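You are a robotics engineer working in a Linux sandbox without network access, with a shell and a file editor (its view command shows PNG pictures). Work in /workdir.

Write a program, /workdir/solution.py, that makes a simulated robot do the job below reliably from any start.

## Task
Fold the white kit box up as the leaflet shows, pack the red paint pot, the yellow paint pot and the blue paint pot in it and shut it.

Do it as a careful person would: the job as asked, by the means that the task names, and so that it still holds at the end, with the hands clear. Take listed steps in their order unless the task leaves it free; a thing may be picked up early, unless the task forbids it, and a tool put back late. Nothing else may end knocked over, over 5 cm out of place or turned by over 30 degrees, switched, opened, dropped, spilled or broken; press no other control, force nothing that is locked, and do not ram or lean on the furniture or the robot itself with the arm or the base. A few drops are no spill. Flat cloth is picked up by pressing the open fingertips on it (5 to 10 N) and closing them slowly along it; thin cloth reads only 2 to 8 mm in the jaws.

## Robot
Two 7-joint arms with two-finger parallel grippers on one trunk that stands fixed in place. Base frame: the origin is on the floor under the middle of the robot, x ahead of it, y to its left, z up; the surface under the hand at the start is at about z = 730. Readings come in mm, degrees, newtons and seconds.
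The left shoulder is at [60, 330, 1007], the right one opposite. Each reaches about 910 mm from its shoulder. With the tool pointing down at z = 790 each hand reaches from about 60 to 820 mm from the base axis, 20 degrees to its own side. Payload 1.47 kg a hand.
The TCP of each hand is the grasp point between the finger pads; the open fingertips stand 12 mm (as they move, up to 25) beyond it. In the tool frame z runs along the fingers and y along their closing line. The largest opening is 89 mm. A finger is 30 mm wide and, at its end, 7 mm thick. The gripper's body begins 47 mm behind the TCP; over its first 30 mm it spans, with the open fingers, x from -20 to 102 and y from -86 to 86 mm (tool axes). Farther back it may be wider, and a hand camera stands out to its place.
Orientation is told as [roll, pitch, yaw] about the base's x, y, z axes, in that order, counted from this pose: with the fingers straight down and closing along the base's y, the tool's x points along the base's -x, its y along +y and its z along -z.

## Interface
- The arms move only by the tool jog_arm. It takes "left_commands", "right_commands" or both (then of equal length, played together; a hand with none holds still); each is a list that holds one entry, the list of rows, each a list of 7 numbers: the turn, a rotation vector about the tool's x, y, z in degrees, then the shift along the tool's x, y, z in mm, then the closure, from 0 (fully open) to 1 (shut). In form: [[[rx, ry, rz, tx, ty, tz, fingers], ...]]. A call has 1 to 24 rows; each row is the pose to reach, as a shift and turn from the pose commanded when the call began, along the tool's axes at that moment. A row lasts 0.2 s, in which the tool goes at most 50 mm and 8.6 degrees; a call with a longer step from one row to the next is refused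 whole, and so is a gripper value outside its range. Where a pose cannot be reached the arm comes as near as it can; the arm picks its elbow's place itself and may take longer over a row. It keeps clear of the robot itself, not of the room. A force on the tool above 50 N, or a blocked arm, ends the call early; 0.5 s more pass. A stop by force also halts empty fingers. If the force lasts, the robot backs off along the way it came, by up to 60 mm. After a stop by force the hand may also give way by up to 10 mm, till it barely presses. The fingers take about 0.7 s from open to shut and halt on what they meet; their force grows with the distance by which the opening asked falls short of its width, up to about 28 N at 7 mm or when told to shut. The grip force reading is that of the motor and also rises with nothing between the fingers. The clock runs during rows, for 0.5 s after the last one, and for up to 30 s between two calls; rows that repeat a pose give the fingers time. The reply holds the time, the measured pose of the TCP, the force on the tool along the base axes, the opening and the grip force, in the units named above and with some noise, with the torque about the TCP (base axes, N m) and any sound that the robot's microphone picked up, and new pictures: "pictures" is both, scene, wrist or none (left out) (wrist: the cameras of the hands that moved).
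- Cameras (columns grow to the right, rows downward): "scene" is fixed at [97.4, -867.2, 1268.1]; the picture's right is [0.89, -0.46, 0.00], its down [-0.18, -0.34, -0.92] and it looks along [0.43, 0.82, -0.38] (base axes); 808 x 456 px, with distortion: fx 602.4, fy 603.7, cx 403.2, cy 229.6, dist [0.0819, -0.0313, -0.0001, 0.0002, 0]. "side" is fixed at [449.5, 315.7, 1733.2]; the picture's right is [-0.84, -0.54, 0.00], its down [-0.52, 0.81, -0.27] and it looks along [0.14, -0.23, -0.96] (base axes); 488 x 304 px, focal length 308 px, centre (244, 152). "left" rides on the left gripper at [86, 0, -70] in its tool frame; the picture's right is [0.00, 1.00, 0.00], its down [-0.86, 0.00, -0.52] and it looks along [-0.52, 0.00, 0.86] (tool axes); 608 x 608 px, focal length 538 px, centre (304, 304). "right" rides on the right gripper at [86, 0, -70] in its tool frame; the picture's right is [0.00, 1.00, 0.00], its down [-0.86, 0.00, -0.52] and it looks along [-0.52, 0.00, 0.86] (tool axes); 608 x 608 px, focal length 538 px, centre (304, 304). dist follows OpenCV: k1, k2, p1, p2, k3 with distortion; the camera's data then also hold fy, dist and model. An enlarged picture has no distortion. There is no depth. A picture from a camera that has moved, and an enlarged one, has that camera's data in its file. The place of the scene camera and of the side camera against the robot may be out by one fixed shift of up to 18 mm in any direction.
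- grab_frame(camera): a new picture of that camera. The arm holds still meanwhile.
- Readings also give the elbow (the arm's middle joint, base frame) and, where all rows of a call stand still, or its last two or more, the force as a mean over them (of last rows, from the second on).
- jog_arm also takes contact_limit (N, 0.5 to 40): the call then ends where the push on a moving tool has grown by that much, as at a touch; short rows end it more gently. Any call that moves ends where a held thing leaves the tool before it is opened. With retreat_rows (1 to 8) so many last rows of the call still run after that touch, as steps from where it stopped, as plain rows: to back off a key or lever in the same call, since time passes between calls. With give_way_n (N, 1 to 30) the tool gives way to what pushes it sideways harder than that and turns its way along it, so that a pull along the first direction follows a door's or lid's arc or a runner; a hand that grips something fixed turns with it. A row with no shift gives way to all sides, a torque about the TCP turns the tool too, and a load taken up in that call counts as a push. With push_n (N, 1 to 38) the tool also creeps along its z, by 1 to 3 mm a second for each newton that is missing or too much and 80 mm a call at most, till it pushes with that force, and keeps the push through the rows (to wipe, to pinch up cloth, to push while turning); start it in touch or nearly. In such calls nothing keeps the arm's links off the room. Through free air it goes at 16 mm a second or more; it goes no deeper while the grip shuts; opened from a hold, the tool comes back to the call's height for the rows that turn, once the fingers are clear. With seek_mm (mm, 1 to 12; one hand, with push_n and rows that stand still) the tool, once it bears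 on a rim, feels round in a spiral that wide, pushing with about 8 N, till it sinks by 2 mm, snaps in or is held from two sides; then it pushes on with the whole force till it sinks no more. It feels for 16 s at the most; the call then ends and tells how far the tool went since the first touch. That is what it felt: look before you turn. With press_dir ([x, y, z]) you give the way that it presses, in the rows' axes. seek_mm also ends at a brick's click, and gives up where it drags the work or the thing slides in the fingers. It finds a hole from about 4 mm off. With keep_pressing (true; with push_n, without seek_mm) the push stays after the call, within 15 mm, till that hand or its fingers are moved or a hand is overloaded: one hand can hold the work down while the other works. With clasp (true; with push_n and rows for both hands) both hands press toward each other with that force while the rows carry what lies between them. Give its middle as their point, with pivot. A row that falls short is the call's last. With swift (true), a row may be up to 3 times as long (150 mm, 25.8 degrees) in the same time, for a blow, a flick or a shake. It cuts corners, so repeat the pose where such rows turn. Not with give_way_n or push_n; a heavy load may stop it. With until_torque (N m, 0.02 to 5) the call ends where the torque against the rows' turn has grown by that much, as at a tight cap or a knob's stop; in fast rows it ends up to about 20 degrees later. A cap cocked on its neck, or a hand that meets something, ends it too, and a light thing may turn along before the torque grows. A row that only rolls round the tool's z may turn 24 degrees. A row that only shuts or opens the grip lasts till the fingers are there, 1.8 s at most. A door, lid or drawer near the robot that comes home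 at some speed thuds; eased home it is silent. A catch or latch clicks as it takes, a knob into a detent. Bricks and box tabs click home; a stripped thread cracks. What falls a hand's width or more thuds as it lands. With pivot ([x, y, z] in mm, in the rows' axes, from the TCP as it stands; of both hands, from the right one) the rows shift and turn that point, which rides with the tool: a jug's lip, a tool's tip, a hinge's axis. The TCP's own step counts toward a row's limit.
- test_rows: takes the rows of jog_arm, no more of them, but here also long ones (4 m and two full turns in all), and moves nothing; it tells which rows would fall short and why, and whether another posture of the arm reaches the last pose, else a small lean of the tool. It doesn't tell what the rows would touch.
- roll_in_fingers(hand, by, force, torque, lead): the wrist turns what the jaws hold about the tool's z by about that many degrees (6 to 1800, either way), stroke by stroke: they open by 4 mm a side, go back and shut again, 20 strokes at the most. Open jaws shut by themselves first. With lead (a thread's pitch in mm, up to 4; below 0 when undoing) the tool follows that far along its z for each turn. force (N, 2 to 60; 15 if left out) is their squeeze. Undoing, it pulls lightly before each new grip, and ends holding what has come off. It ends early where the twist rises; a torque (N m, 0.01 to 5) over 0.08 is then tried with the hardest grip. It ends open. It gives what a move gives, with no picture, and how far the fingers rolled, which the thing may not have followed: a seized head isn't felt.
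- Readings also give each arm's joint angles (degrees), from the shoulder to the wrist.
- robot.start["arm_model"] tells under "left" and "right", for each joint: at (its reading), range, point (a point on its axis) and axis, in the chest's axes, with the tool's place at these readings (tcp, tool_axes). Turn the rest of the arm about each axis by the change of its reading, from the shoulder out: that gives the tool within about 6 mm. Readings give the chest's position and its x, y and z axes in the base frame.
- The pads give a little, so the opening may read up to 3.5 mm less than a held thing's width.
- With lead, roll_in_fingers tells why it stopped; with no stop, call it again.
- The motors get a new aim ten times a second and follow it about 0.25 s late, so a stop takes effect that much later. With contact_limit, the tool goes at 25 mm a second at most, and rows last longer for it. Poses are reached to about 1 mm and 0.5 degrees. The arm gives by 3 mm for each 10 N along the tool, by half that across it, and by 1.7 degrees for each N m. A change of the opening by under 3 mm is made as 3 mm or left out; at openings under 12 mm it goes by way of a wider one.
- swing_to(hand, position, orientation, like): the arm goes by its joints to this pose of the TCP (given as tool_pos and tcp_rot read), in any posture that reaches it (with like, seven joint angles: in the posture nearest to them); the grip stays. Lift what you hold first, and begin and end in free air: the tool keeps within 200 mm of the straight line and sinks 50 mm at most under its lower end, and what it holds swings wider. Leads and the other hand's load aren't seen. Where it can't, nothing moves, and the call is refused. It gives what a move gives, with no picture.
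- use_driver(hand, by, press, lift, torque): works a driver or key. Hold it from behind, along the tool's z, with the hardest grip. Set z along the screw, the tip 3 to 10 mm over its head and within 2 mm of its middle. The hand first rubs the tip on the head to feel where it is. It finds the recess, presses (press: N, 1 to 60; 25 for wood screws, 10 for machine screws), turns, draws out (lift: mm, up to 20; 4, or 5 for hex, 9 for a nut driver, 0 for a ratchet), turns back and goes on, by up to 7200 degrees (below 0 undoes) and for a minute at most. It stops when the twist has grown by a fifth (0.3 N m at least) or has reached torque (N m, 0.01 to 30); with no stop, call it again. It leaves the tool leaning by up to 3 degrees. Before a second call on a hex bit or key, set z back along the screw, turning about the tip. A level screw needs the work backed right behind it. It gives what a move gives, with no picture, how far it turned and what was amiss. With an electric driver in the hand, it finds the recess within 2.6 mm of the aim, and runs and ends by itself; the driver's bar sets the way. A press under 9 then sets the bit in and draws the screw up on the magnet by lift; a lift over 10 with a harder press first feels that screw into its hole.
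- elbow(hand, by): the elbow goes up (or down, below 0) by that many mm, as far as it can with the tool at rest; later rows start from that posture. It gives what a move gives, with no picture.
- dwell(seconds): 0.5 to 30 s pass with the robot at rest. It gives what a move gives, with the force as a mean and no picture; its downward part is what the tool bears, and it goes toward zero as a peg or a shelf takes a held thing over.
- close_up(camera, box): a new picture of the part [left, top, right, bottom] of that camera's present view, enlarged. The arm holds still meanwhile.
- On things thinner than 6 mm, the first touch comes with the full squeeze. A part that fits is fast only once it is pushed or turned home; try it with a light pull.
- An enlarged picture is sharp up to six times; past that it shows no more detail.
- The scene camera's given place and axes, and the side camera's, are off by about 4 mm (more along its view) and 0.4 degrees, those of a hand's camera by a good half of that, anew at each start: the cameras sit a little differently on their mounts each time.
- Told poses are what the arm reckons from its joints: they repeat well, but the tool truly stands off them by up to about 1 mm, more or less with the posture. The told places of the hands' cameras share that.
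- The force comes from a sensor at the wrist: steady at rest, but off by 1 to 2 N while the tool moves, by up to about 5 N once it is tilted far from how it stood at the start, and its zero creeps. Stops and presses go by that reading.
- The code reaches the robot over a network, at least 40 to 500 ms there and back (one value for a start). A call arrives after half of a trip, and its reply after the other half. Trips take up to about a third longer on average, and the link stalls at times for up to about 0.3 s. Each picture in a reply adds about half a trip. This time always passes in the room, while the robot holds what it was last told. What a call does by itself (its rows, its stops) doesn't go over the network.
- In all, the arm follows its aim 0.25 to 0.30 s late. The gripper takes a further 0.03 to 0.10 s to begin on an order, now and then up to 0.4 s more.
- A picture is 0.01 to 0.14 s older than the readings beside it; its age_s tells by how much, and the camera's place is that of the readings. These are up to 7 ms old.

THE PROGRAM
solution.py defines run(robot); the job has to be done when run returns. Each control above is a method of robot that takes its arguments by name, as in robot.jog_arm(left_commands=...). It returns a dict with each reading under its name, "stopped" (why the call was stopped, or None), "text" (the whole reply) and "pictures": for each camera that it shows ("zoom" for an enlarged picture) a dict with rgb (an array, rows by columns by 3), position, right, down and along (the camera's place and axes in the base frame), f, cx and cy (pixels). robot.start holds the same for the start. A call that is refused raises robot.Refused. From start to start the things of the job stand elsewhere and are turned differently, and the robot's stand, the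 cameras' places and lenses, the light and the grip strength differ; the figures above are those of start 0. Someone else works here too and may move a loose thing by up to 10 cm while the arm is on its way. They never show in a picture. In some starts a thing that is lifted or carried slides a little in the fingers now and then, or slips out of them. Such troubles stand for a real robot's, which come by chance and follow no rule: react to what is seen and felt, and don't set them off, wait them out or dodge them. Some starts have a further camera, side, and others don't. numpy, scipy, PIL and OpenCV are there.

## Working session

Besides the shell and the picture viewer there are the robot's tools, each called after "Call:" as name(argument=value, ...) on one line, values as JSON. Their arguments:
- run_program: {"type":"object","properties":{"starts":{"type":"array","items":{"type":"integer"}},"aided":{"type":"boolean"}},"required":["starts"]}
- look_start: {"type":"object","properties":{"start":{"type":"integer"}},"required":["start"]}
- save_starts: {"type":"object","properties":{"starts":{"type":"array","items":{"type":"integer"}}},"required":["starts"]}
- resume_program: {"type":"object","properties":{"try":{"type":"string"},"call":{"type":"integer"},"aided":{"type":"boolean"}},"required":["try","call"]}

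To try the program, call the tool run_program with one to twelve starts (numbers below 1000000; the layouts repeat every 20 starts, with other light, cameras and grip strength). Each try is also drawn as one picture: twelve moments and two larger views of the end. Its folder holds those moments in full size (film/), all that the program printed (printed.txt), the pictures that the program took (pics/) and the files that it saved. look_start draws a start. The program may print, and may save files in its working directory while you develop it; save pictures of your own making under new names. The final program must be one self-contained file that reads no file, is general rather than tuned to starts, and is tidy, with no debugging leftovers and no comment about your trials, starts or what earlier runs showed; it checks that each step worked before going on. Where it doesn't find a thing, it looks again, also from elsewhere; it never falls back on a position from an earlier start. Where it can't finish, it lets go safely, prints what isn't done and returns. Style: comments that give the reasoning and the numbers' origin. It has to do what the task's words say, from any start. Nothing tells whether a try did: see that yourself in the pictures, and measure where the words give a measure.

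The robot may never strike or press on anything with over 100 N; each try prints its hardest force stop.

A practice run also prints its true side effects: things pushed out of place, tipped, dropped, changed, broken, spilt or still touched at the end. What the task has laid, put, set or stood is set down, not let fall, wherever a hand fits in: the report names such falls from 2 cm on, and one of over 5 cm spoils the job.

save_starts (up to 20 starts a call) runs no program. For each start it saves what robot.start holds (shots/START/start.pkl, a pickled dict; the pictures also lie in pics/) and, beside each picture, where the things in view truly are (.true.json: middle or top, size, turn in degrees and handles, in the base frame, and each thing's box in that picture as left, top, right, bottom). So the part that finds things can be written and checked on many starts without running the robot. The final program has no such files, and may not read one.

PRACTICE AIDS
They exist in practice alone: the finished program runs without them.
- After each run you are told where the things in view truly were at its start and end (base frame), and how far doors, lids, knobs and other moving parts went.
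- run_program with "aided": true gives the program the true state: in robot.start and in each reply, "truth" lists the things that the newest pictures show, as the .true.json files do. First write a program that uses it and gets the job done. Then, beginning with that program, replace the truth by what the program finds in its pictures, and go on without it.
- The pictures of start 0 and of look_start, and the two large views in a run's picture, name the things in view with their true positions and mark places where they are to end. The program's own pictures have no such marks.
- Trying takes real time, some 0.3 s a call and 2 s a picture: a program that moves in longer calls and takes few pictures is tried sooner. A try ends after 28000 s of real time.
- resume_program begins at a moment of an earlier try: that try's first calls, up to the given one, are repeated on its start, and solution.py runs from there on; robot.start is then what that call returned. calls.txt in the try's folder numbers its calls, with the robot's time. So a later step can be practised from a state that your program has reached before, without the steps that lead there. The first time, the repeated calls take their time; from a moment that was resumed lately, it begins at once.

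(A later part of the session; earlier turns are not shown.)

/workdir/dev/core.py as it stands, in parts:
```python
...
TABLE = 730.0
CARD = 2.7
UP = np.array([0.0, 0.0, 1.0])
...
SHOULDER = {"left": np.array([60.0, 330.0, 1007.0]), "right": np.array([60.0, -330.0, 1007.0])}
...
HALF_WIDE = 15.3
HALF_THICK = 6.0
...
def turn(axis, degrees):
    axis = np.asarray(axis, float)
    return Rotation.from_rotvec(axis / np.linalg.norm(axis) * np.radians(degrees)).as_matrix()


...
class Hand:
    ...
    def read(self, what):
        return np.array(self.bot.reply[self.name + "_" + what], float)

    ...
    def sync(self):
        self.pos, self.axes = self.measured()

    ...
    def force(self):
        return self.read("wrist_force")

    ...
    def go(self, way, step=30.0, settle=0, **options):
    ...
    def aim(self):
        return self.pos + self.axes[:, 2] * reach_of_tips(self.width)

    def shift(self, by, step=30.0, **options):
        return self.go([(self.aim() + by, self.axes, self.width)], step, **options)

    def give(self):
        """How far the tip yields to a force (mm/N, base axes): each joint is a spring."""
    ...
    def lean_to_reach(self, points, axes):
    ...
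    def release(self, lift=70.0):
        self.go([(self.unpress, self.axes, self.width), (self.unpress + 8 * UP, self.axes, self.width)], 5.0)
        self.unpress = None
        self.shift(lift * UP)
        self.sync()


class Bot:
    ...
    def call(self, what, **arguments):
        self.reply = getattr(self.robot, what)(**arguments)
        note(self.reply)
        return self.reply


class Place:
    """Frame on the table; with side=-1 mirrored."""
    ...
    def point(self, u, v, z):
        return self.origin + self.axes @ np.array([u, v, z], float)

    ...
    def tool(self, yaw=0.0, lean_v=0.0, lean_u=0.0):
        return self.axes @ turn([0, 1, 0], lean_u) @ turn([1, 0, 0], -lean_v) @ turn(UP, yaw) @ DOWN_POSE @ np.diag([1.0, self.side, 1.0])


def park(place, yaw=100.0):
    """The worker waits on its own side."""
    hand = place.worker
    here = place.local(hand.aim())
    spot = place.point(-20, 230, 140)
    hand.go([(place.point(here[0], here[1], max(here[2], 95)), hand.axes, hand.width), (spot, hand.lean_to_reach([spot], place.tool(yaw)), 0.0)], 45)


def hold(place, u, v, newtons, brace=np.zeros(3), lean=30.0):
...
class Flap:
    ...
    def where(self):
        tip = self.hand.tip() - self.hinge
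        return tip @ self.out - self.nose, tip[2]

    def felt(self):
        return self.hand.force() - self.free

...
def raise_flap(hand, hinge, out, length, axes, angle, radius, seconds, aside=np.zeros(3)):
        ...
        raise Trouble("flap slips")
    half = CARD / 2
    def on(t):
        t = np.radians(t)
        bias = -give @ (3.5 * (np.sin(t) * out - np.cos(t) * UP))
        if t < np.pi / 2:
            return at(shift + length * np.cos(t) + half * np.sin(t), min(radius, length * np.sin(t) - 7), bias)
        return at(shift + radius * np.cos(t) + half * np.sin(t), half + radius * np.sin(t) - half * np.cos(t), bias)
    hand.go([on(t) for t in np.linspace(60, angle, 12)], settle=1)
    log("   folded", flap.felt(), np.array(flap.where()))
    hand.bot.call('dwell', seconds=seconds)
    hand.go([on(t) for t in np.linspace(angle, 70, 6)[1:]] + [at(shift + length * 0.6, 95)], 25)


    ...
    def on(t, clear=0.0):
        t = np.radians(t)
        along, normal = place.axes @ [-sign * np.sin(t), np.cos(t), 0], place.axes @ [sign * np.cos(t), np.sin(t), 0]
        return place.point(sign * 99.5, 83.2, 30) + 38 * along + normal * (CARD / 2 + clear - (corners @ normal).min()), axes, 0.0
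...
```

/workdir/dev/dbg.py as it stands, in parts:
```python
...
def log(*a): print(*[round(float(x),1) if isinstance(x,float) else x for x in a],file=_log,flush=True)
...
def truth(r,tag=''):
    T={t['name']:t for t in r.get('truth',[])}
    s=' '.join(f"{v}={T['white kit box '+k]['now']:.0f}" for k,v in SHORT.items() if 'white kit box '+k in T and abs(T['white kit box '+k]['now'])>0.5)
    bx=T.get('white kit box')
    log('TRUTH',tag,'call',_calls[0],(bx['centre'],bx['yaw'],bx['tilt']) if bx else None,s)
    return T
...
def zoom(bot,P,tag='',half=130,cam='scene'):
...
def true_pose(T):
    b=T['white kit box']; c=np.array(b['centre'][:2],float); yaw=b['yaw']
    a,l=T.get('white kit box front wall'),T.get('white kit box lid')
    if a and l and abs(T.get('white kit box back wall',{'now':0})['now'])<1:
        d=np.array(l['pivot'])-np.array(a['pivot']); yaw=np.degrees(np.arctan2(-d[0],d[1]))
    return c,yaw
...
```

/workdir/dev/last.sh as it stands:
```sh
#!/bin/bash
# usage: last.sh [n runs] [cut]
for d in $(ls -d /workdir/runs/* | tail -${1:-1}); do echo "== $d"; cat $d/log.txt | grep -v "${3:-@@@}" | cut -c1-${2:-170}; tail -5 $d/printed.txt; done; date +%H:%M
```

View /workdir/dev/v.png

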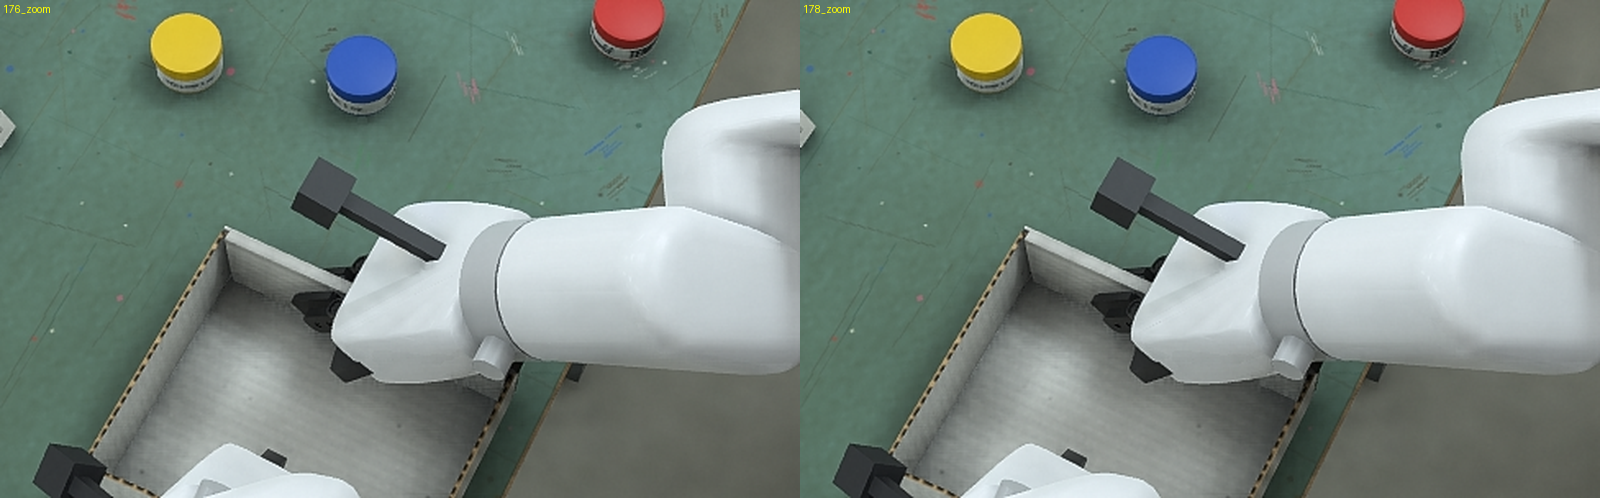

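```bash
cd /workdir; cat > dev/e.py <<'EOF'
def run(robot):
    global PEEK
    bot=Bot(robot)
    c,yaw=true_pose(truth(robot.start))
    P=Place(bot,c,yaw,-1)
    try:
        h=P.holder
        h.shift(h.give()@h.force()+8*UP,5); h.shift(90*UP); h.sync()
        park(Place(bot,c,yaw))
        h=P.worker; h.width=7.0
        h.shift(h.give()@(h.force()-[0,0,2])+5*UP,5,settle=1); h.sync()
        log('unloaded',h.force())
        h.go([(h.aim(),h.axes,0.0)],settle=3)
        h.shift(np.array([-10,115-c[1],0.0]),16,settle=1)
        log('slid',h.force())
        h.go([(h.aim(),h.axes,36.0)],settle=3)
        h.shift(70*UP)
        c,yaw=true_pose(zoom(bot,P.point(0,100,30),'slid'))
        P=Place(bot,c,yaw)
        PEEK=lambda tag='peek': zoom(bot,P.point(0,240,20),tag)
        hold(P,-20,195,33,7*P.axes[:,1])
        P.worker.go([(P.point(20,330,140),P.tool(190),0.0)],45)
        raise_flap(P.worker,P.point(35,303.3,0),P.axes[:,1],45.7,P.tool(270),168,36,4,-20*P.axes[:,0])
        PEEK('flap')
        for sign in (1,-1):
            P.worker.go([(P.point(0,330,140),P.tool(180),0.0)],45)
            P.holder.release(10)
            hold(P,-sign*35,195,33,-7*sign*P.axes[:,0])
            raise_flap(P.worker,P.point(sign*91.9,268,0),sign*P.axes[:,0],44.6,P.tool(180),166,35,3,-12*P.axes[:,1])
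            PEEK('wing')
        P.worker.go([(P.point(0,330,140),P.tool(180),0.0)],45)
        P.holder.release()
        PEEK('done')
    except Trouble as e:
        log('TROUBLE',e)
EOF
python - <<'EOF'
s=open('/workdir/dev/core.py').read()
s=s.replace('''    hand.go([on(t) for t in np.linspace(60, angle, 12)], settle=1)
    log("   folded", flap.felt(), np.array(flap.where()))
''','''    hand.go([on(t) for t in np.linspace(60, angle, 12)], settle=1)
    log("   folded", flap.felt(), np.array(flap.where()))
    if PEEK: PEEK()
''')
open('/workdir/dev/core.py','w').write(s)
EOF
cat dev/dbg.py dev/core.py dev/e.py > solution.py
```

```text
(no output)
```

Call:
resume_program(try="030_start6", call=142, aided=true)

```text
start 6: the program ran to its end; ended at 422 s after 95 calls; force stops 0; side effects: none; picture: runs/031_start6/film.png
truly, at the start (base frame, mm): white kit box middle [645.0, 262.0, 731.0], turned -5.0 degrees; red paint pot middle [518.0, -146.0, 744.0], turned -106.0 degrees; white kit box inside top [645.0, 264.0, 733.0], turned -5.0 degrees; yellow paint pot middle [766.0, 5.0, 744.0], turned 95.0 degrees; blue paint pot middle [657.0, -31.0, 744.0], turned 48.0 degrees; white kit box left side middle [522.0, 273.0, 731.0], turned to 0.0 degrees (shut 90.0, open 0.0); white kit box left front ear middle [513.0, 161.0, 731.0], turned to -0.0 degrees (shut 90.0, open 0.0); white kit box inner wall middle [630.0, 90.0, 731.0], turned to -0.0 degrees (shut 90.0, open 0.0); white kit box left back ear middle [533.0, 385.0, 731.0], turned to 0.0 degrees (shut 90.0, open 0.0); white kit box wall top middle [632.0, 120.0, 731.0], turned to -0.0 degrees (shut 90.0, open 0.0); white kit box front wall middle [635.0, 149.0, 731.0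], turned to -0.0 degrees (shut 90.0, open 0.0); white kit box left lid wing middle [553.0, 496.0, 731.0], turned to 0.0 degrees (shut 90.0, open 0.0)
truly, at the end (base frame, mm): white kit box middle [562.0, 110.0, 732.0], turned -1.0 degrees; red paint pot middle [518.0, -146.0, 744.0], turned -106.0 degrees; white kit box inside top [562.0, 111.0, 733.0], turned -1.0 degrees; yellow paint pot middle [766.0, 5.0, 744.0], turned 95.0 degrees; blue paint pot middle [657.0, -31.0, 744.0], turned 48.0 degrees; white kit box right lid wing middle [655.0, 333.0, 752.0], turned to 96.4 degrees (shut 90.0, open 0.0); white kit box lid middle [565.0, 331.0, 731.0], turned to 0.0 degrees (shut 90.0, open 0.0); white kit box back wall middle [564.0, 223.0, 732.0], turned to -0.0 degrees (shut 90.0, open 0.0); white kit box right back ear middle [631.0, 191.0, 759.0], turned to 92.1 degrees (shut 90.0, open 0.0); white kit box lid flap middle [566.0, 409.0, 753.0], turned to 99.5 degrees (shut 90.0, open 0.0); white kit box left lid wing middle [475.0, 336.0, 752.0], turned to 94.1 degrees (shut 90.0, open 0.0); white kit box left back ear middle [496.0, 194.0, 759.0], turned to 89.0 degrees (shut 90.0, open 0.0); white kit box right side middle [659.0, 108.0, 758.0], turned to 88.8 degrees (shut 90.0, open 0.0); white kit box left side middle [465.0, 111.0, 758.0], turned to 88.8 degrees (shut 90.0, open 0.0); white kit box wall top middle [561.0, 26.0, 785.0], turned to 82.6 degrees (shut 90.0, open 0.0); white kit box inner wall middle [561.0, 30.0, 759.0], turned to 96.6 degrees (shut 90.0, open 0.0)
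truly, parts that move: white kit box left side turns from 90 (shut) to 0 (open) degrees: 0 at the start, 0 to 91.2 on the way, 88.8 at the end; white kit box left front ear turns from 90 (shut) to 0 (open) degrees: -0 at the start, -0 to 96.5 on the way, 89.6 at the end; white kit box inner wall turns from 90 (shut) to 0 (open) degrees: -0 at the start, -0 to 121.9 on the way, 96.6 at the end; white kit box left back ear turns from 90 (shut) to 0 (open) degrees: 0 at the start, 0 to 89.2 on the way, 89 at the end; white kit box wall top turns from 90 (shut) to 0 (open) degrees: -0 at the start, -0 to 84.3 on the way, 82.6 at the end; white kit box front wall turns from 90 (shut) to 0 (open) degrees: -0 at the start, -0.1 to 90.9 on the way, 89.5 at the end; white kit box left lid wing turns from 90 (shut) to 0 (open) degrees: 0 at the start, -0.1 to 163.7 on the way, 94.1 at the end; white kit box back wall turns from 90 (shut) to 0 (open) degrees: 0.1 at the start, -0.1 to 0.3 on the way, -0 at the end
```

```bash
cd /workdir; dev/last.sh
```

```text
== /workdir/runs/031_start6
TRUTH  call 0 ([574.0, 211.0, 731.0], 0.0, 0) LS=89 RS=89 LBE=89 LFE=90 RBE=92 RFE=90 FW=90 WT=80 IW=99
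   lean 0.0
unloaded [-0.1  0.   0. ]
slid [-0.4 -0.2 -0.2]
TRUTH slid call 10 ([567.0, 116.0, 731.0], 0.0, 0) LS=89 RS=89 LBE=89 LFE=90 RBE=92 RFE=90 FW=90 WT=83 IW=96
   lean 2.0
   press [0.4 0.4 1. ]
   press [-0.9 -1.4  3.3]
   press [-0.5  5.6 23.7]
   floor 0.2 [-1.4 -0.2  3.4]
   load [0.2 0.5 1.3] [-2.   0.1]
   load [1.6 3.2 0.4] [-2.2  0.4]
   load [ 2.5 10.8 -0.1] [-5.4  0.8]
   load [ 1.9 12.6  0.2] [-7.3  1.7]
   load [ 2.4 13.5  0. ] [-8.7  1.4]
   prised [0.1 0.1 0.3] [18.7 22.9]
   load [-0.4  3.3 -0.2] [-8.  2.]
   load [0.3 8.4 0.5] [-8.1  2.5]
   arc [-3.8  9.2  4.8] [22.3 32.9] -7.5
   folded [1.1 1.2 2. ] [-44.1   8.6]
TRUTH peek call 34 ([563.0, 110.0, 732.0], -2.0, 0) LS=89 RS=89 LBE=89 RBE=92 WT=83 IW=96 LF=171
TRUTH flap call 37 ([563.0, 110.0, 732.0], -2.0, 0) LS=89 RS=89 LBE=89 RBE=92 WT=83 IW=96 LF=100
   lean 0.0
   press [1.  0.3 1.9]
   press [-4.7  0.7 22.6]
   floor 0.1 [-1.3  0.2  2.3]
   load [ 9.5  0.7 -1.3] [2.7 2.3]
   load [12.6  1.9  0.2] [1.3 2.4]
   load [13.8  1.5 -0.2] [0.4 1.7]
   prised [13.4  4.1  2.1] [38.1 24.1]
   load [ 3.1 -0.2  0. ] [-1.   3.2]
   load [ 8.2 -0.2  0.1] [-1.1  3.2]
   arc [ 5.8 -0.2  0.4] [27.4 29.6] -0.5
   folded [2.2 0.3 2.3] [-34.8  11.6]
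TRUTH peek call 60 ([564.0, 112.0, 732.0], -1.0, 0) LS=89 RS=89 LBE=89 LFE=90 RBE=92 IW=96 RW=166 LF=100
TRUTH wing call 63 ([564.0, 112.0, 732.0], -1.0, 0) LS=89 RS=89 LBE=89 RBE=92 IW=96 RW=96 LF=100
   lean 18.0
   press [-0.1 -0.1  0.7]
   press [-0.9 -1.   3.1]
   press [ 2.9 -1.1 22.4]
   press [ 7.   1.2 22.7]
   floor 0.1 [-0.7  0.3  2.4]
   load [-1.7  0.  -0.3] [-0.3 -0.3]
   load [-7.8 -0.4  2.9] [-0.5 -0.4]
   load [-14.6   0.5   3. ] [-0.9 -0.3]
   prised [-12.6   0.4   1.1] [37.4 22.8]
   load [-3.5  0.8  0.9] [-1.   1.7]
   load [-7.6 -0.8  0.6] [-1.1  2. ]
   arc [-7.6 -3.3  2.2] [27.2 30.8] -0.5
   folded [-1.1 -1.5  3.2] [-34.3  12.6]
TRUTH peek call 88 ([564.0, 110.0, 732.0], -1.0, 0) LS=89 RS=89 LBE=89 RBE=92 RFE=90 IW=97 LW=163 RW=96 LF=100
TRUTH wing call 91 ([563.0, 110.0, 732.0], -1.0, 0) LS=89 RS=89 LBE=89 RBE=92 RFE=90 IW=97 LW=94 RW=96 LF=100
TRUTH done call 95 ([562.0, 110.0, 732.0], -1.0, 0) LS=89 RS=89 LBE=89 RBE=92 WT=83 IW=97 LW=94 RW=96 LF=100
16:09
```

```bash
cd /workdir
cp dev/e.py dev/e_wings.py
cat > dev/e.py <<'EOF'
def on_lid(P,C,D,r,axes,clear=0.0):
    c,t=np.radians(C),np.radians(C+D)
    normal=P.axes@[0,np.sin(t),-np.cos(t)]
    spot=P.point(0,86.5+53.1*np.cos(c)+r*np.cos(t),1.35+53.1*np.sin(c)+r*np.sin(t))
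    corners=np.array([(x*HALF_WIDE,y*HALF_THICK,0) for x in (1,-1) for y in (1,-1)])@axes.T
    return spot+normal*(1.35+clear-(corners@normal).min()),axes,0.0
def run(robot):
    bot=Bot(robot)
    T=truth(robot.start); c,yaw=true_pose(T)
    P=Place(bot,c,yaw)
    peek=lambda tag='peek': zoom(bot,P.point(0,100,70),tag,half=160)
    L,R=P.worker,P.holder
    try:
        ax=P.tool(-180,0,-45); spot=P.point(-15,-83,31)
        R.go([(P.point(-15,-83,110),ax,36.0)],45)
        R.go([(spot,ax,36.0)],20); R.go([(spot,ax,0.0)],settle=4)
        la=P.tool(180,37,-2)
        L.go([(P.point(0,345,100),la,0.0),(P.point(0,345,10),la,0.0)],40)
        piv=P.point(0,-87.8,0); rot=turn(P.axes[:,0],9)
        R.go([(piv+rot@(spot-piv),rot@ax,0.0)],2,settle=1)
        peek('tilted')
        L.go([(P.point(0,290,10),la,0.0),(P.point(0,268,35),la,0.0)],20)
        R.go([(spot,ax,0.0)],2,settle=1)
        peek('level')
        L.go([on_lid(P,C,0,128,la) for C in range(20,91,10)],20,settle=1)
        log(L.force(),R.force()); peek('up')
        L.go([on_lid(P,90,D,128,la) for D in (10,20,30,38)],15,settle=1)
        log(L.force(),R.force()); peek('over')
        L.go([on_lid(P,90,D,128,la) for D in (20,0)]+[on_lid(P,C,0,128,la) for C in (75,60,45)]+[(P.point(0,300,150),la,0.0)],30)
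        R.go([(spot,ax,36.0)],settle=3); R.shift(80*UP)
        T=peek('rest')
        T=truth(bot.call('grab_frame',camera='scene'))
        c,yaw=true_pose(T); P=Place(bot,c,yaw)
        for name,(u,v) in zip(('yellow','blue','red'),((45,30),(-45,30),(0,-28))):
            p=np.array(T[name+' paint pot']['centre'],float); p[2]=TABLE
            q=P.point(u,v,CARD)
            d=p-SHOULDER['right']; head=np.degrees(np.arctan2(d[1],d[0]))
            ax=R.lean_to_reach([p+10*UP,q+80*UP],P.tool(-100))
            grip=ax[:,2]*0+UP*(5+HALF_WIDE*abs(ax[2,0])+35*abs(ax[2,1]))
            R.go([(p+100*UP,ax,75.0)],45); R.go([(p+grip,ax,75.0)],25); R.go([(p+grip,ax,30.0)],settle=4)
            log('pot',R.read('width'),R.force())
            R.go([(p+grip+68*UP,ax,30.0),(q+grip+65*UP,ax,30.0)],30,settle=1); log('  carried',R.read('width'),R.force())
            R.go([(q+grip+10*UP,ax,30.0)],20); R.go([(q+grip-0.5*UP,ax,30.0)],5,settle=1); log('  set',R.force())
            R.go([(q+grip,ax,56.0)],settle=3); R.shift(80*UP)
        peek('packed')
        ra=P.tool(-180,-45)
        R.go([(P.point(0,-120,110),ra,0.0),(P.point(0,-120,42),ra,0.0),(P.point(0,-93,42),ra,0.0)],25)
        L.go([on_lid(P,45,10,135,la)]+[on_lid(P,C,20,135,la) for C in (50,60,70,80,90)],20,settle=1)
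        log(L.force(),R.force()); peek('up')
        for part in ((30,40,50),(60,68),(74,80),(85,90)):
            L.go([on_lid(P,90,D,135,la) for D in part],10,settle=1)
            log(part,L.force(),R.force()); peek()
        for k in range(4):
            L.shift(-3*UP,settle=1); log(L.force()); peek()
        L.shift(20*UP,4,settle=1); peek('eased')
        L.shift(60*UP,10,settle=1); peek('free')
    except Trouble as e:
        log('TROUBLE',e)
EOF
cat dev/dbg.py dev/core.py dev/e.py > solution.py; tail -2 runs/031_start6/calls.txt
```

```text
236 422.0 s jog_arm
237 422.1 s close_up
```

Call:
resume_program(try="031_start6", call=237, aided=true)

```text
start 6: the program crashed; ended at 449 s after 19 calls; force stops 0; side effects: none; picture: runs/032_start6/film.png
truly, at the start (base frame, mm): white kit box middle [645.0, 262.0, 731.0], turned -5.0 degrees; red paint pot middle [518.0, -146.0, 744.0], turned -106.0 degrees; white kit box inside top [645.0, 264.0, 733.0], turned -5.0 degrees; yellow paint pot middle [766.0, 5.0, 744.0], turned 95.0 degrees; blue paint pot middle [657.0, -31.0, 744.0], turned 48.0 degrees; white kit box left side middle [522.0, 273.0, 731.0], turned to 0.0 degrees (shut 90.0, open 0.0); white kit box left front ear middle [513.0, 161.0, 731.0], turned to -0.0 degrees (shut 90.0, open 0.0); white kit box inner wall middle [630.0, 90.0, 731.0], turned to -0.0 degrees (shut 90.0, open 0.0); white kit box left back ear middle [533.0, 385.0, 731.0], turned to 0.0 degrees (shut 90.0, open 0.0); white kit box wall top middle [632.0, 120.0, 731.0], turned to -0.0 degrees (shut 90.0, open 0.0); white kit box front wall middle [635.0, 149.0, 731.0], turned to -0.0 degrees (shut 90.0, open 0.0); white kit box left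 lid wing middle [553.0, 496.0, 731.0], turned to 0.0 degrees (shut 90.0, open 0.0)
truly, at the end (base frame, mm): white kit box middle [562.0, 111.0, 731.0], turned -1.0 degrees; red paint pot middle [518.0, -146.0, 744.0], turned -106.0 degrees; white kit box inside top [562.0, 112.0, 733.0], turned -1.0 degrees; yellow paint pot middle [766.0, 5.0, 744.0], turned 95.0 degrees; blue paint pot middle [657.0, -31.0, 744.0], turned 48.0 degrees; white kit box wall top middle [561.0, 27.0, 785.0], turned to 80.6 degrees (shut 90.0, open 0.0); white kit box lid flap middle [564.0, 325.0, 900.0], turned to 100.0 degrees (shut 90.0, open 0.0); white kit box inner wall middle [561.0, 31.0, 760.0], turned to 98.5 degrees (shut 90.0, open 0.0); white kit box front wall middle [561.0, 24.0, 758.0], turned to 89.5 degrees (shut 90.0, open 0.0); white kit box left side middle [465.0, 112.0, 758.0], turned to 88.9 degrees (shut 90.0, open 0.0); white kit box lid middle [564.0, 292.0, 826.0], turned to 13.5 degrees (shut 90.0, open 0.0); white kit box right lid wing middle [654.0, 277.0, 842.0], turned to 96.3 degrees (shut 90.0, open 0.0); white kit box left lid wing middle [473.0, 279.0, 842.0], turned to 94.0 degrees (shut 90.0, open 0.0); white kit box right side middle [659.0, 110.0, 758.0], turned to 88.9 degrees (shut 90.0, open 0.0); white kit box left back ear middle [495.0, 195.0, 759.0], turned to 89.2 degrees (shut 90.0, open 0.0); white kit box right back ear middle [631.0, 192.0, 759.0], turned to 92.0 degrees (shut 90.0, open 0.0)
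truly, parts that move: white kit box left side turns from 90 (shut) to 0 (open) degrees: 0 at the start, 0 to 89 on the way, 88.9 at the end; white kit box left front ear turns from 90 (shut) to 0 (open) degrees: -0 at the start, -0 to -0 on the way, -0 at the end; white kit box inner wall turns from 90 (shut) to 0 (open) degrees: -0 at the start, -0 to 99.3 on the way, 98.5 at the end; white kit box left back ear turns from 90 (shut) to 0 (open) degrees: 0 at the start, 0 to 90.1 on the way, 89.2 at the end; white kit box wall top turns from 90 (shut) to 0 (open) degrees: -0 at the start, -0 to 84.3 on the way, 80.6 at the end; white kit box front wall turns from 90 (shut) to 0 (open) degrees: -0 at the start, -0 to 90.3 on the way, 89.5 at the end; white kit box left lid wing turns from 90 (shut) to 0 (open) degrees: 0 at the start, -0.1 to 163.7 on the way, 94 at the end; white kit box back wall turns from 90 (shut) to 0 (open) degrees: 0.3 at the start, -0.1 to 90.5 on the way, 36.8 at the end
Traceback (most recent call last):
  File "solution.py", line 419, in run
    R.go([(p+100*UP,ax,75.0)],45); R.go([(p+grip,ax,75.0)],25); R.go([(p+grip,ax,30.0)],settle=4)
    ~~~~^^^^^^^^^^^^^^^^^^^^^^^^^
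  File "solution.py", line 120, in go
    clearance(self, poses)
    ~~~~~~~~~^^^^^^^^^^^^^
  File "solution.py", line 46, in clearance
    o=hand.bot.hands[OTHER[hand.name]]; op,oa=o.measured(); Q=op+_SPH[:,:3]@oa.T
                                              ~~~~~~~~~~^^
  File "solution.py", line 89, in measured
    return self.read("tool_pos"), Rotation.from_euler("xyz", self.read("tcp_rot"), degrees=True).as_matrix() @ DOWN_POSE
           ~~~~~~~~~^^^^^^^^^^^^
  File "solution.py", line 86, in read
    return np.array(self.bot.reply[self.name + "_" + what], float)
                    ~~~~~~~~~~~~~~^^^^^^^^^^^^^^^^^^^^^^^^
KeyError: 'left_tool_pos'
```

```bash
cd /workdir; dev/last.sh
```

```text
== /workdir/runs/032_start6
TRUTH  call 0 ([562.0, 110.0, 732.0], -1.0, 0) LS=89 RS=89 LBE=89 RBE=92 WT=83 IW=97 LW=94 RW=96 LF=100
TRUTH tilted call 7 ([562.0, 109.0, 745.0], -1.0, 8) LS=89 RS=89 LBE=89 RBE=92 RFE=90 FW=90 WT=83 IW=98 LID=-1 LW=94 RW=96 LF=99
TRUTH level call 10 ([563.0, 107.0, 732.0], -1.0, 0) LS=89 RS=89 LBE=89 RFE=90 FW=90 WT=82 IW=98 LID=12 LW=94 RW=96 LF=101
[ 0.3  0.3 -0.4] [-0.2 -1.4  0.4]
TRUTH up call 12 ([562.0, 111.0, 733.0], -1.0, 1) LS=89 RS=89 LBE=89 RFE=90 BW=79 FW=90 WT=82 IW=98 LID=15 LW=94 RW=96 LF=100
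[0.9 1.  0.3] [-0.5 -1.8  0.3]
TRUTH over call 14 ([562.0, 111.0, 733.0], -1.0, 1) LS=89 RS=89 LBE=90 RFE=90 BW=90 FW=90 WT=82 IW=98 LID=37 LW=94 RW=96 LF=100
TRUTH rest call 18 ([562.0, 111.0, 731.0], -1.0, 0) LS=89 RS=89 LBE=89 RBE=92 RFE=90 FW=90 WT=81 IW=98 LID=14 LW=94 RW=96 LF=100
  NOTE taken
TRUTH  call 19 ([562.0, 111.0, 731.0], -1.0, 0) LS=89 RS=89 LBE=89 RBE=92 BW=37 FW=90 WT=81 IW=98 LID=14 LW=94 RW=96 LF=100
   lean 20.0
           ~~~~~~~~~^^^^^^^^^^^^
  File "solution.py", line 86, in read
    return np.array(self.bot.reply[self.name + "_" + what], float)
                    ~~~~~~~~~~~~~~^^^^^^^^^^^^^^^^^^^^^^^^
KeyError: 'left_tool_pos'
16:18
```

```bash
cd /workdir
sed -i "s/T=truth(bot.call('grab_frame',camera='scene'))/T=truth(robot.grab_frame(camera='scene'))/; s/\[on_lid(P,45,10,135,la)\]+\[on_lid(P,C,20,135,la) for C in (50,60,70,80,90)\]/[on_lid(P,25,10,135,la)]+[on_lid(P,C,15,135,la) for C in (35,50,60,70,80,90)]/" dev/e.py
cat dev/dbg.py dev/core.py dev/e.py > solution.py
```

```text
(no output)
```

Call:
resume_program(try="031_start6", call=237, aided=true)

```text
start 6: the program ran to its end; ended at 519 s after 67 calls; force stops 0; side effects: kit box lid is still touched; picture: runs/033_start6/film.png
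truly, at the start (base frame, mm): white kit box middle [645.0, 262.0, 731.0], turned -5.0 degrees; red paint pot middle [518.0, -146.0, 744.0], turned -106.0 degrees; white kit box inside top [645.0, 264.0, 733.0], turned -5.0 degrees; yellow paint pot middle [766.0, 5.0, 744.0], turned 95.0 degrees; blue paint pot middle [657.0, -31.0, 744.0], turned 48.0 degrees; white kit box left side middle [522.0, 273.0, 731.0], turned to 0.0 degrees (shut 90.0, open 0.0); white kit box left front ear middle [513.0, 161.0, 731.0], turned to -0.0 degrees (shut 90.0, open 0.0); white kit box inner wall middle [630.0, 90.0, 731.0], turned to -0.0 degrees (shut 90.0, open 0.0); white kit box left back ear middle [533.0, 385.0, 731.0], turned to 0.0 degrees (shut 90.0, open 0.0); white kit box wall top middle [632.0, 120.0, 731.0], turned to -0.0 degrees (shut 90.0, open 0.0); white kit box front wall middle [635.0, 149.0, 731.0], turned to -0.0 degrees (shut 90.0, open 0.0); white kit box left lid wing middle [553.0, 496.0, 731.0], turned to 0.0 degrees (shut 90.0, open 0.0)
truly, at the end (base frame, mm): white kit box middle [562.0, 108.0, 731.0], turned 0.0 degrees; red paint pot middle [563.0, 79.0, 747.0], turned -106.0 degrees; white kit box inside top [562.0, 110.0, 733.0], turned 0.0 degrees; yellow paint pot middle [607.0, 137.0, 747.0], turned 96.0 degrees; blue paint pot middle [518.0, 138.0, 747.0], turned 49.0 degrees; white kit box wall top middle [562.0, 25.0, 785.0], turned to 80.4 degrees (shut 90.0, open 0.0); white kit box front wall middle [562.0, 22.0, 758.0], turned to 89.5 degrees (shut 90.0, open 0.0); white kit box inner wall middle [562.0, 29.0, 760.0], turned to 98.7 degrees (shut 90.0, open 0.0); white kit box lid flap middle [562.0, 48.0, 837.0], turned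 to 99.3 degrees (shut 90.0, open 0.0); white kit box lid middle [562.0, 127.0, 821.0], turned to 68.4 degrees (shut 90.0, open 0.0); white kit box left lid wing middle [472.0, 115.0, 805.0], turned to 94.0 degrees (shut 90.0, open 0.0); white kit box right lid wing middle [652.0, 114.0, 805.0], turned to 96.3 degrees (shut 90.0, open 0.0); white kit box left side middle [466.0, 109.0, 758.0], turned to 89.5 degrees (shut 90.0, open 0.0); white kit box right side middle [659.0, 108.0, 758.0], turned to 89.6 degrees (shut 90.0, open 0.0); white kit box back wall middle [563.0, 198.0, 758.0], turned to 84.6 degrees (shut 90.0, open 0.0); white kit box left back ear middle [495.0, 192.0, 758.0], turned to 89.3 degrees (shut 90.0, open 0.0)
truly, parts that move: white kit box left side turns from 90 (shut) to 0 (open) degrees: 0 at the start, 0 to 89.5 on the way, 89.5 at the end; white kit box left front ear turns from 90 (shut) to 0 (open) degrees: -0 at the start, -0 to -0 on the way, -0 at the end; white kit box inner wall turns from 90 (shut) to 0 (open) degrees: -0 at the start, -0 to 98.7 on the way, 98.7 at the end; white kit box left back ear turns from 90 (shut) to 0 (open) degrees: 0 at the start, 0 to 90.1 on the way, 89.3 at the end; white kit box wall top turns from 90 (shut) to 0 (open) degrees: -0 at the start, -0 to 82.7 on the way, 80.4 at the end; white kit box front wall turns from 90 (shut) to 0 (open) degrees: -0 at the start, -0 to 90.3 on the way, 89.5 at the end; white kit box left lid wing turns from 90 (shut) to 0 (open) degrees: 0 at the start, 0 to 94.1 on the way, 94 at the end; white kit box right lid wing turns from 90 (shut) to 0 (open) degrees: 96.4 at the start, 96.3 to 96.4 on the way, 96.3 at the end
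```

```bash
cd /workdir; dev/last.sh | tail -n +9
```

```text
TRUTH rest call 18 ([562.0, 110.0, 731.0], -1.0, 0) LS=89 RS=89 LBE=89 RFE=90 FW=90 WT=80 IW=99 LID=14 LW=94 RW=96 LF=100
TRUTH  call 18 ([562.0, 110.0, 731.0], -1.0, 0) LS=89 RS=89 LBE=89 BW=37 FW=90 WT=80 IW=99 LID=14 LW=94 RW=96 LF=100
   lean 20.0
pot 47.7 [-0.1 -0.8 -0.4]
  carried 47.7 [-0.1 -1.  -0.4]
  set [-0.1 -0.9 -0.3]
   lean 0.0
pot 45.1 [-0.2 -1.  -0.4]
  carried 45.1 [-0.3 -1.  -0.4]
  set [-0.2 -0.9 -0.4]
   lean 0.0
pot 45.1 [-0.3 -1.1 -0.5]
  carried 45.1 [ 0.  -1.1 -0.3]
  set [-0.1 -1.  -0.3]
TRUTH packed call 43 ([562.0, 110.0, 731.0], -1.0, 0) LS=89 RS=89 LBE=89 BW=37 FW=90 WT=80 IW=99 LID=14 LW=94 RW=96 LF=100
[ 0.1  0.2 -1. ] [-0.2 -1.1  0. ]
TRUTH up call 46 ([562.0, 110.0, 731.0], -1.0, 0) LS=89 RS=89 LBE=89 BW=83 FW=90 WT=80 IW=99 LID=24 LW=94 RW=96 LF=100
(30, 40, 50) [0.8 0.9 0.3] [-0.2 -1.2  0. ]
TRUTH peek call 48 ([562.0, 108.0, 731.0], 0.0, 0) LS=89 RS=89 LBE=90 BW=90 FW=90 WT=80 IW=99 LID=49 LW=94 RW=96 LF=100
(60, 68) [0.2 0.6 0.8] [-0.2 -1.   0. ]
TRUTH peek call 50 ([562.0, 108.0, 731.0], 0.0, 0) LS=89 RS=89 LBE=90 BW=90 FW=90 WT=80 IW=99 LID=67 LW=94 RW=96 LF=100
(74, 80) [0.3 0.  0.6] [-0.1 -1.1 -0.1]
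TRUTH peek call 52 ([562.0, 108.0, 731.0], 0.0, 0) LS=89 RS=89 LBE=90 BW=90 FW=90 WT=80 IW=99 LID=79 LW=94 RW=96 LF=99
(85, 90) [ 0.8 -0.8  0.9] [-0.1 -1.  -0.1]
TRUTH peek call 54 ([562.0, 108.0, 731.0], 0.0, 0) LS=89 RS=89 LBE=90 BW=90 FW=90 WT=80 IW=99 LID=89 LW=94 RW=96 LF=99
[ 0.6 -0.8  1.3]
TRUTH peek call 56 ([562.0, 108.0, 731.0], 0.0, 0) LS=89 RS=89 LBE=90 BW=90 FW=90 WT=80 IW=99 LID=90 LW=94 RW=96 LF=99
[0.5 0.1 1.2]
TRUTH peek call 58 ([562.0, 108.0, 731.0], 0.0, 0) LS=90 RS=90 LBE=90 BW=90 FW=90 WT=80 IW=99 LID=92 LW=94 RW=96 LF=99
[-0.6  0.6  4.4]
TRUTH peek call 60 ([562.0, 108.0, 731.0], 0.0, 0) LS=90 RS=90 LBE=90 BW=90 FW=90 WT=80 IW=99 LID=92 LW=94 RW=96 LF=99
[-3.   1.8  9.9]
TRUTH peek call 62 ([562.0, 108.0, 731.0], 0.0, 0) LS=90 RS=90 LBE=90 BW=90 FW=90 WT=80 IW=99 LID=92 LW=94 RW=96 LF=99
TRUTH eased call 64 ([562.0, 108.0, 731.0], 0.0, 0) LS=90 RS=90 LBE=90 BW=89 FW=90 WT=80 IW=99 LID=87 LW=94 RW=96 LF=99
TRUTH free call 66 ([562.0, 108.0, 731.0], 0.0, 0) LS=90 RS=90 LBE=89 BW=85 FW=90 WT=80 IW=99 LID=68 LW=94 RW=96 LF=99
16:22
```

```bash
cd /workdir
cp dev/e.py dev/e_lid0.py
python - <<'EOF'
s=open('/workdir/dev/e_wings.py').read()
s=s.replace("P.tool(270),168,36,4,","P.tool(270),100,36,0.5,").replace("hold(P,-20,195,33,7*","hold(P,-20,195,33,9*")
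i=s.index("        PEEK('done')")
s=s[:i]+'''        c,yaw=true_pose(PEEK('done'))
        P=Place(bot,c,yaw)
        start_lid(P)
        shut(P)
    except Trouble as e:
        log('TROUBLE',e)
'''
lid='''
def lid_point(C,D,r,E=None,s=0.0):
    """v, z on the outside of lid or flap, and the outward normal."""
    c,t=np.radians(C),np.radians(C+D)
    p=np.array([86.5+53.1*np.cos(c)+r*np.cos(t),1.35+53.1*np.sin(c)+r*np.sin(t)])
    if E is not None:
        t+=np.radians(E); p+=s*np.array([np.cos(t),np.sin(t)])
    n=np.array([np.sin(t),-np.cos(t)])
    return p+1.35*n,n
def finger(P,p,n,lean,W,hand_side,u=0.0,bias=0.0):
    """The upper finger of a leaning hand touches p."""
    axes=P.tool(180*hand_side,lean*hand_side,-2)
    l=np.radians(lean); up=np.array([-hand_side*np.cos(l),np.sin(l)])
    thick=6.0
    pad=p-min(0.0,thick*up@n)*n if False else (p if up@n>0 else p-thick*up)
    mid=pad-up*W/2
    return P.point(u,*mid)+bias,axes,W
def start_lid(P):
    bot=P.worker.bot
    peek=lambda tag='peek': zoom(bot,P.point(0,100,70),tag,half=160)
    L,R=P.worker,P.holder
    ax=P.tool(-180,0,-45); spot=P.point(-15,-83,31)
    R.go([(P.point(-15,-83,110),ax,36.0)],45)
    R.go([(spot,ax,36.0)],20); R.go([(spot,ax,0.0)],settle=4)
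    la=P.tool(180,37,-2)
    L.go([(P.point(0,365,100),la,0.0),(P.point(0,365,10),la,0.0)],40)
    piv=P.point(0,-87.8,0); rot=turn(P.axes[:,0],9)
    R.go([(piv+rot@(spot-piv),rot@ax,0.0)],2,settle=1)
    L.go([(P.point(0,305,10),la,0.0),(P.point(0,285,35),la,0.0)],20)
    R.go([(spot,ax,0.0)],2,settle=1)
    peek('level')
    on=lambda C,D: finger(P,*lid_point(C,D,143),37,0.0,1)
    L.go([on(C,0) for C in range(20,91,10)]+[on(90,D) for D in (10,20,30,36)],20,settle=1)
    log(L.force(),R.force()); peek('over')
    L.go([on(90,D) for D in (20,0)]+[on(C,0) for C in (75,60,45,30)]+[(P.point(0,310,110),la,0.0)],30)
    R.go([(spot,ax,36.0)],settle=3); R.shift(80*UP)
    peek('rest')
def shut(P):
    bot=P.worker.bot
    peek=lambda tag='peek': zoom(bot,P.point(0,0,70),tag,half=110)
    L,R=P.worker,P.holder
    out=np.array([-1.0,0.0])
    push=lambda v,z: finger(P,np.array([v,z]),out,52,40.0,-1)
    R.go([push(-120,130),push(-120,46),push(-88.5,46)],25)
    on=lambda C,D,r,lean=31,bias=0.0: finger(P,*lid_point(C,D,r),lean,62.0,1,bias=bias)
    L.go([on(25,10,130)]+[on(C,15,130) for C in (35,50,60,70,80,90)]+[on(90,D,r) for D,r in ((25,125),(35,115),(45,95),(53,75),(60,60),(66,57))],15,settle=1)
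    log(L.force(),R.force()); peek('over')
    def tuck(D,E,s,newtons):
        p,n=lid_point(90,D,163.7,E,s)
        return finger(P,p,n,52,40.0,-1,bias=-R.give()@(newtons*(P.axes@[0,*n])))
    R.go([push(-125,50),push(-130,110),tuck(66,45,32,0)],20,settle=1)
    log(L.force(),R.force()); peek('ready')
    for part in ([(66,58,32,0),(66,70,32,2)],[(66,80,31,3.5),(67,90,30,5)],[(68,100,29,5.5),(69,110,28,6)],[(73,110,28,6),(76,110,28,6)],[(79,108,27,6)]):
        R.go([tuck(*p) for p in part],6,settle=1)
        log(part[-1],L.force(),R.force()); peek()
    def astride(D,newtons):
        p,n=lid_point(90,D,57)
        d=p-[88.3,47]
        return on(90,D,57,np.degrees(np.arctan2(d[1],-d[0])),-L.give()@(newtons*UP))
    L.go([astride(D,3) for D in (72,79)],5,settle=1)
    log('left follows',L.force(),R.force()); peek()
    R.shift(-20*P.axes[:,1],5,settle=1)
    log('right off',L.force(),R.force()); peek()
    R.go([push(-110,46),push(-88.5,46)],12)
    L.go([astride(D,n) for D,n in ((83,4),(87,5),(91,6),(92,10))],3,settle=1)
    log('down',L.force(),R.force()); peek()
    bot.call('dwell',seconds=12)
    L.shift(10*UP+3*P.axes[:,1],3); L.shift(60*UP,20)
    R.shift(-40*P.axes[:,1]+30*UP)
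    peek('free')
    bot.call('dwell',seconds=10); peek('10 s')
    bot.call('dwell',seconds=20); peek('30 s')
'''
open('/workdir/dev/e.py','w').write(lid+s)
EOF
cat dev/dbg.py dev/core.py dev/e.py > solution.py
```

```text
(no output)
```

Call:
resume_program(try="030_start6", call=142, aided=true)

```text
start 6: the program ran to its end; ended at 544 s after 151 calls; force stops 0; side effects: none; picture: runs/034_start6/film.png
truly, at the start (base frame, mm): white kit box middle [645.0, 262.0, 731.0], turned -5.0 degrees; red paint pot middle [518.0, -146.0, 744.0], turned -106.0 degrees; white kit box inside top [645.0, 264.0, 733.0], turned -5.0 degrees; yellow paint pot middle [766.0, 5.0, 744.0], turned 95.0 degrees; blue paint pot middle [657.0, -31.0, 744.0], turned 48.0 degrees; white kit box left side middle [522.0, 273.0, 731.0], turned to 0.0 degrees (shut 90.0, open 0.0); white kit box left front ear middle [513.0, 161.0, 731.0], turned to -0.0 degrees (shut 90.0, open 0.0); white kit box inner wall middle [630.0, 90.0, 731.0], turned to -0.0 degrees (shut 90.0, open 0.0); white kit box left back ear middle [533.0, 385.0, 731.0], turned to 0.0 degrees (shut 90.0, open 0.0); white kit box wall top middle [632.0, 120.0, 731.0], turned to -0.0 degrees (shut 90.0, open 0.0); white kit box front wall middle [635.0, 149.0, 731.0], turned to -0.0 degrees (shut 90.0, open 0.0); white kit box left lid wing middle [553.0, 496.0, 731.0], turned to 0.0 degrees (shut 90.0, open 0.0)
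truly, at the end (base frame, mm): white kit box middle [558.0, 110.0, 731.0], turned -1.0 degrees; red paint pot middle [518.0, -146.0, 744.0], turned -106.0 degrees; yellow paint pot middle [766.0, 5.0, 744.0], turned 95.0 degrees; blue paint pot middle [657.0, -31.0, 744.0], turned 48.0 degrees; white kit box wall top middle [556.0, 27.0, 785.0], turned to 79.3 degrees (shut 90.0, open 0.0); white kit box front wall middle [556.0, 24.0, 758.0], turned to 89.6 degrees (shut 90.0, open 0.0); white kit box inner wall middle [556.0, 31.0, 760.0], turned to 99.8 degrees (shut 90.0, open 0.0); white kit box lid flap middle [556.0, 35.0, 756.0], turned to 85.3 degrees (shut 90.0, open 0.0); white kit box lid middle [558.0, 117.0, 781.0], turned to 94.5 degrees (shut 90.0, open 0.0); white kit box back wall middle [559.0, 198.0, 758.0], turned to 87.8 degrees (shut 90.0, open 0.0); white kit box left back ear middle [492.0, 195.0, 758.0], turned to 89.6 degrees (shut 90.0, open 0.0); white kit box right back ear middle [627.0, 192.0, 758.0], turned to 89.6 degrees (shut 90.0, open 0.0); white kit box left lid wing middle [468.0, 117.0, 761.0], turned to 95.1 degrees (shut 90.0, open 0.0); white kit box right lid wing middle [647.0, 113.0, 761.0], turned to 96.0 degrees (shut 90.0, open 0.0); white kit box left side middle [461.0, 112.0, 758.0], turned to 89.7 degrees (shut 90.0, open 0.0); white kit box right side middle [654.0, 108.0, 758.0], turned to 89.7 degrees (shut 90.0, open 0.0)
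truly, parts that move: white kit box left side turns from 90 (shut) to 0 (open) degrees: 0 at the start, 0 to 89.7 on the way, 89.7 at the end; white kit box left front ear turns from 90 (shut) to 0 (open) degrees: -0 at the start, -0 to 89.7 on the way, 89.6 at the end; white kit box inner wall turns from 90 (shut) to 0 (open) degrees: -0 at the start, -0 to 99.8 on the way, 99.8 at the end; white kit box left back ear turns from 90 (shut) to 0 (open) degrees: 0 at the start, 0 to 90.1 on the way, 89.6 at the end; white kit box wall top turns from 90 (shut) to 0 (open) degrees: -0 at the start, -0 to 84.3 on the way, 79.3 at the end; white kit box front wall turns from 90 (shut) to 0 (open) degrees: -0 at the start, -0 to 90.1 on the way, 89.6 at the end; white kit box left lid wing turns from 90 (shut) to 0 (open) degrees: 0 at the start, 0 to 166.1 on the way, 95.1 at the end; white kit box back wall turns from 90 (shut) to 0 (open) degrees: 0.3 at the start, -0.2 to 90.5 on the way, 87.8 at the end
```

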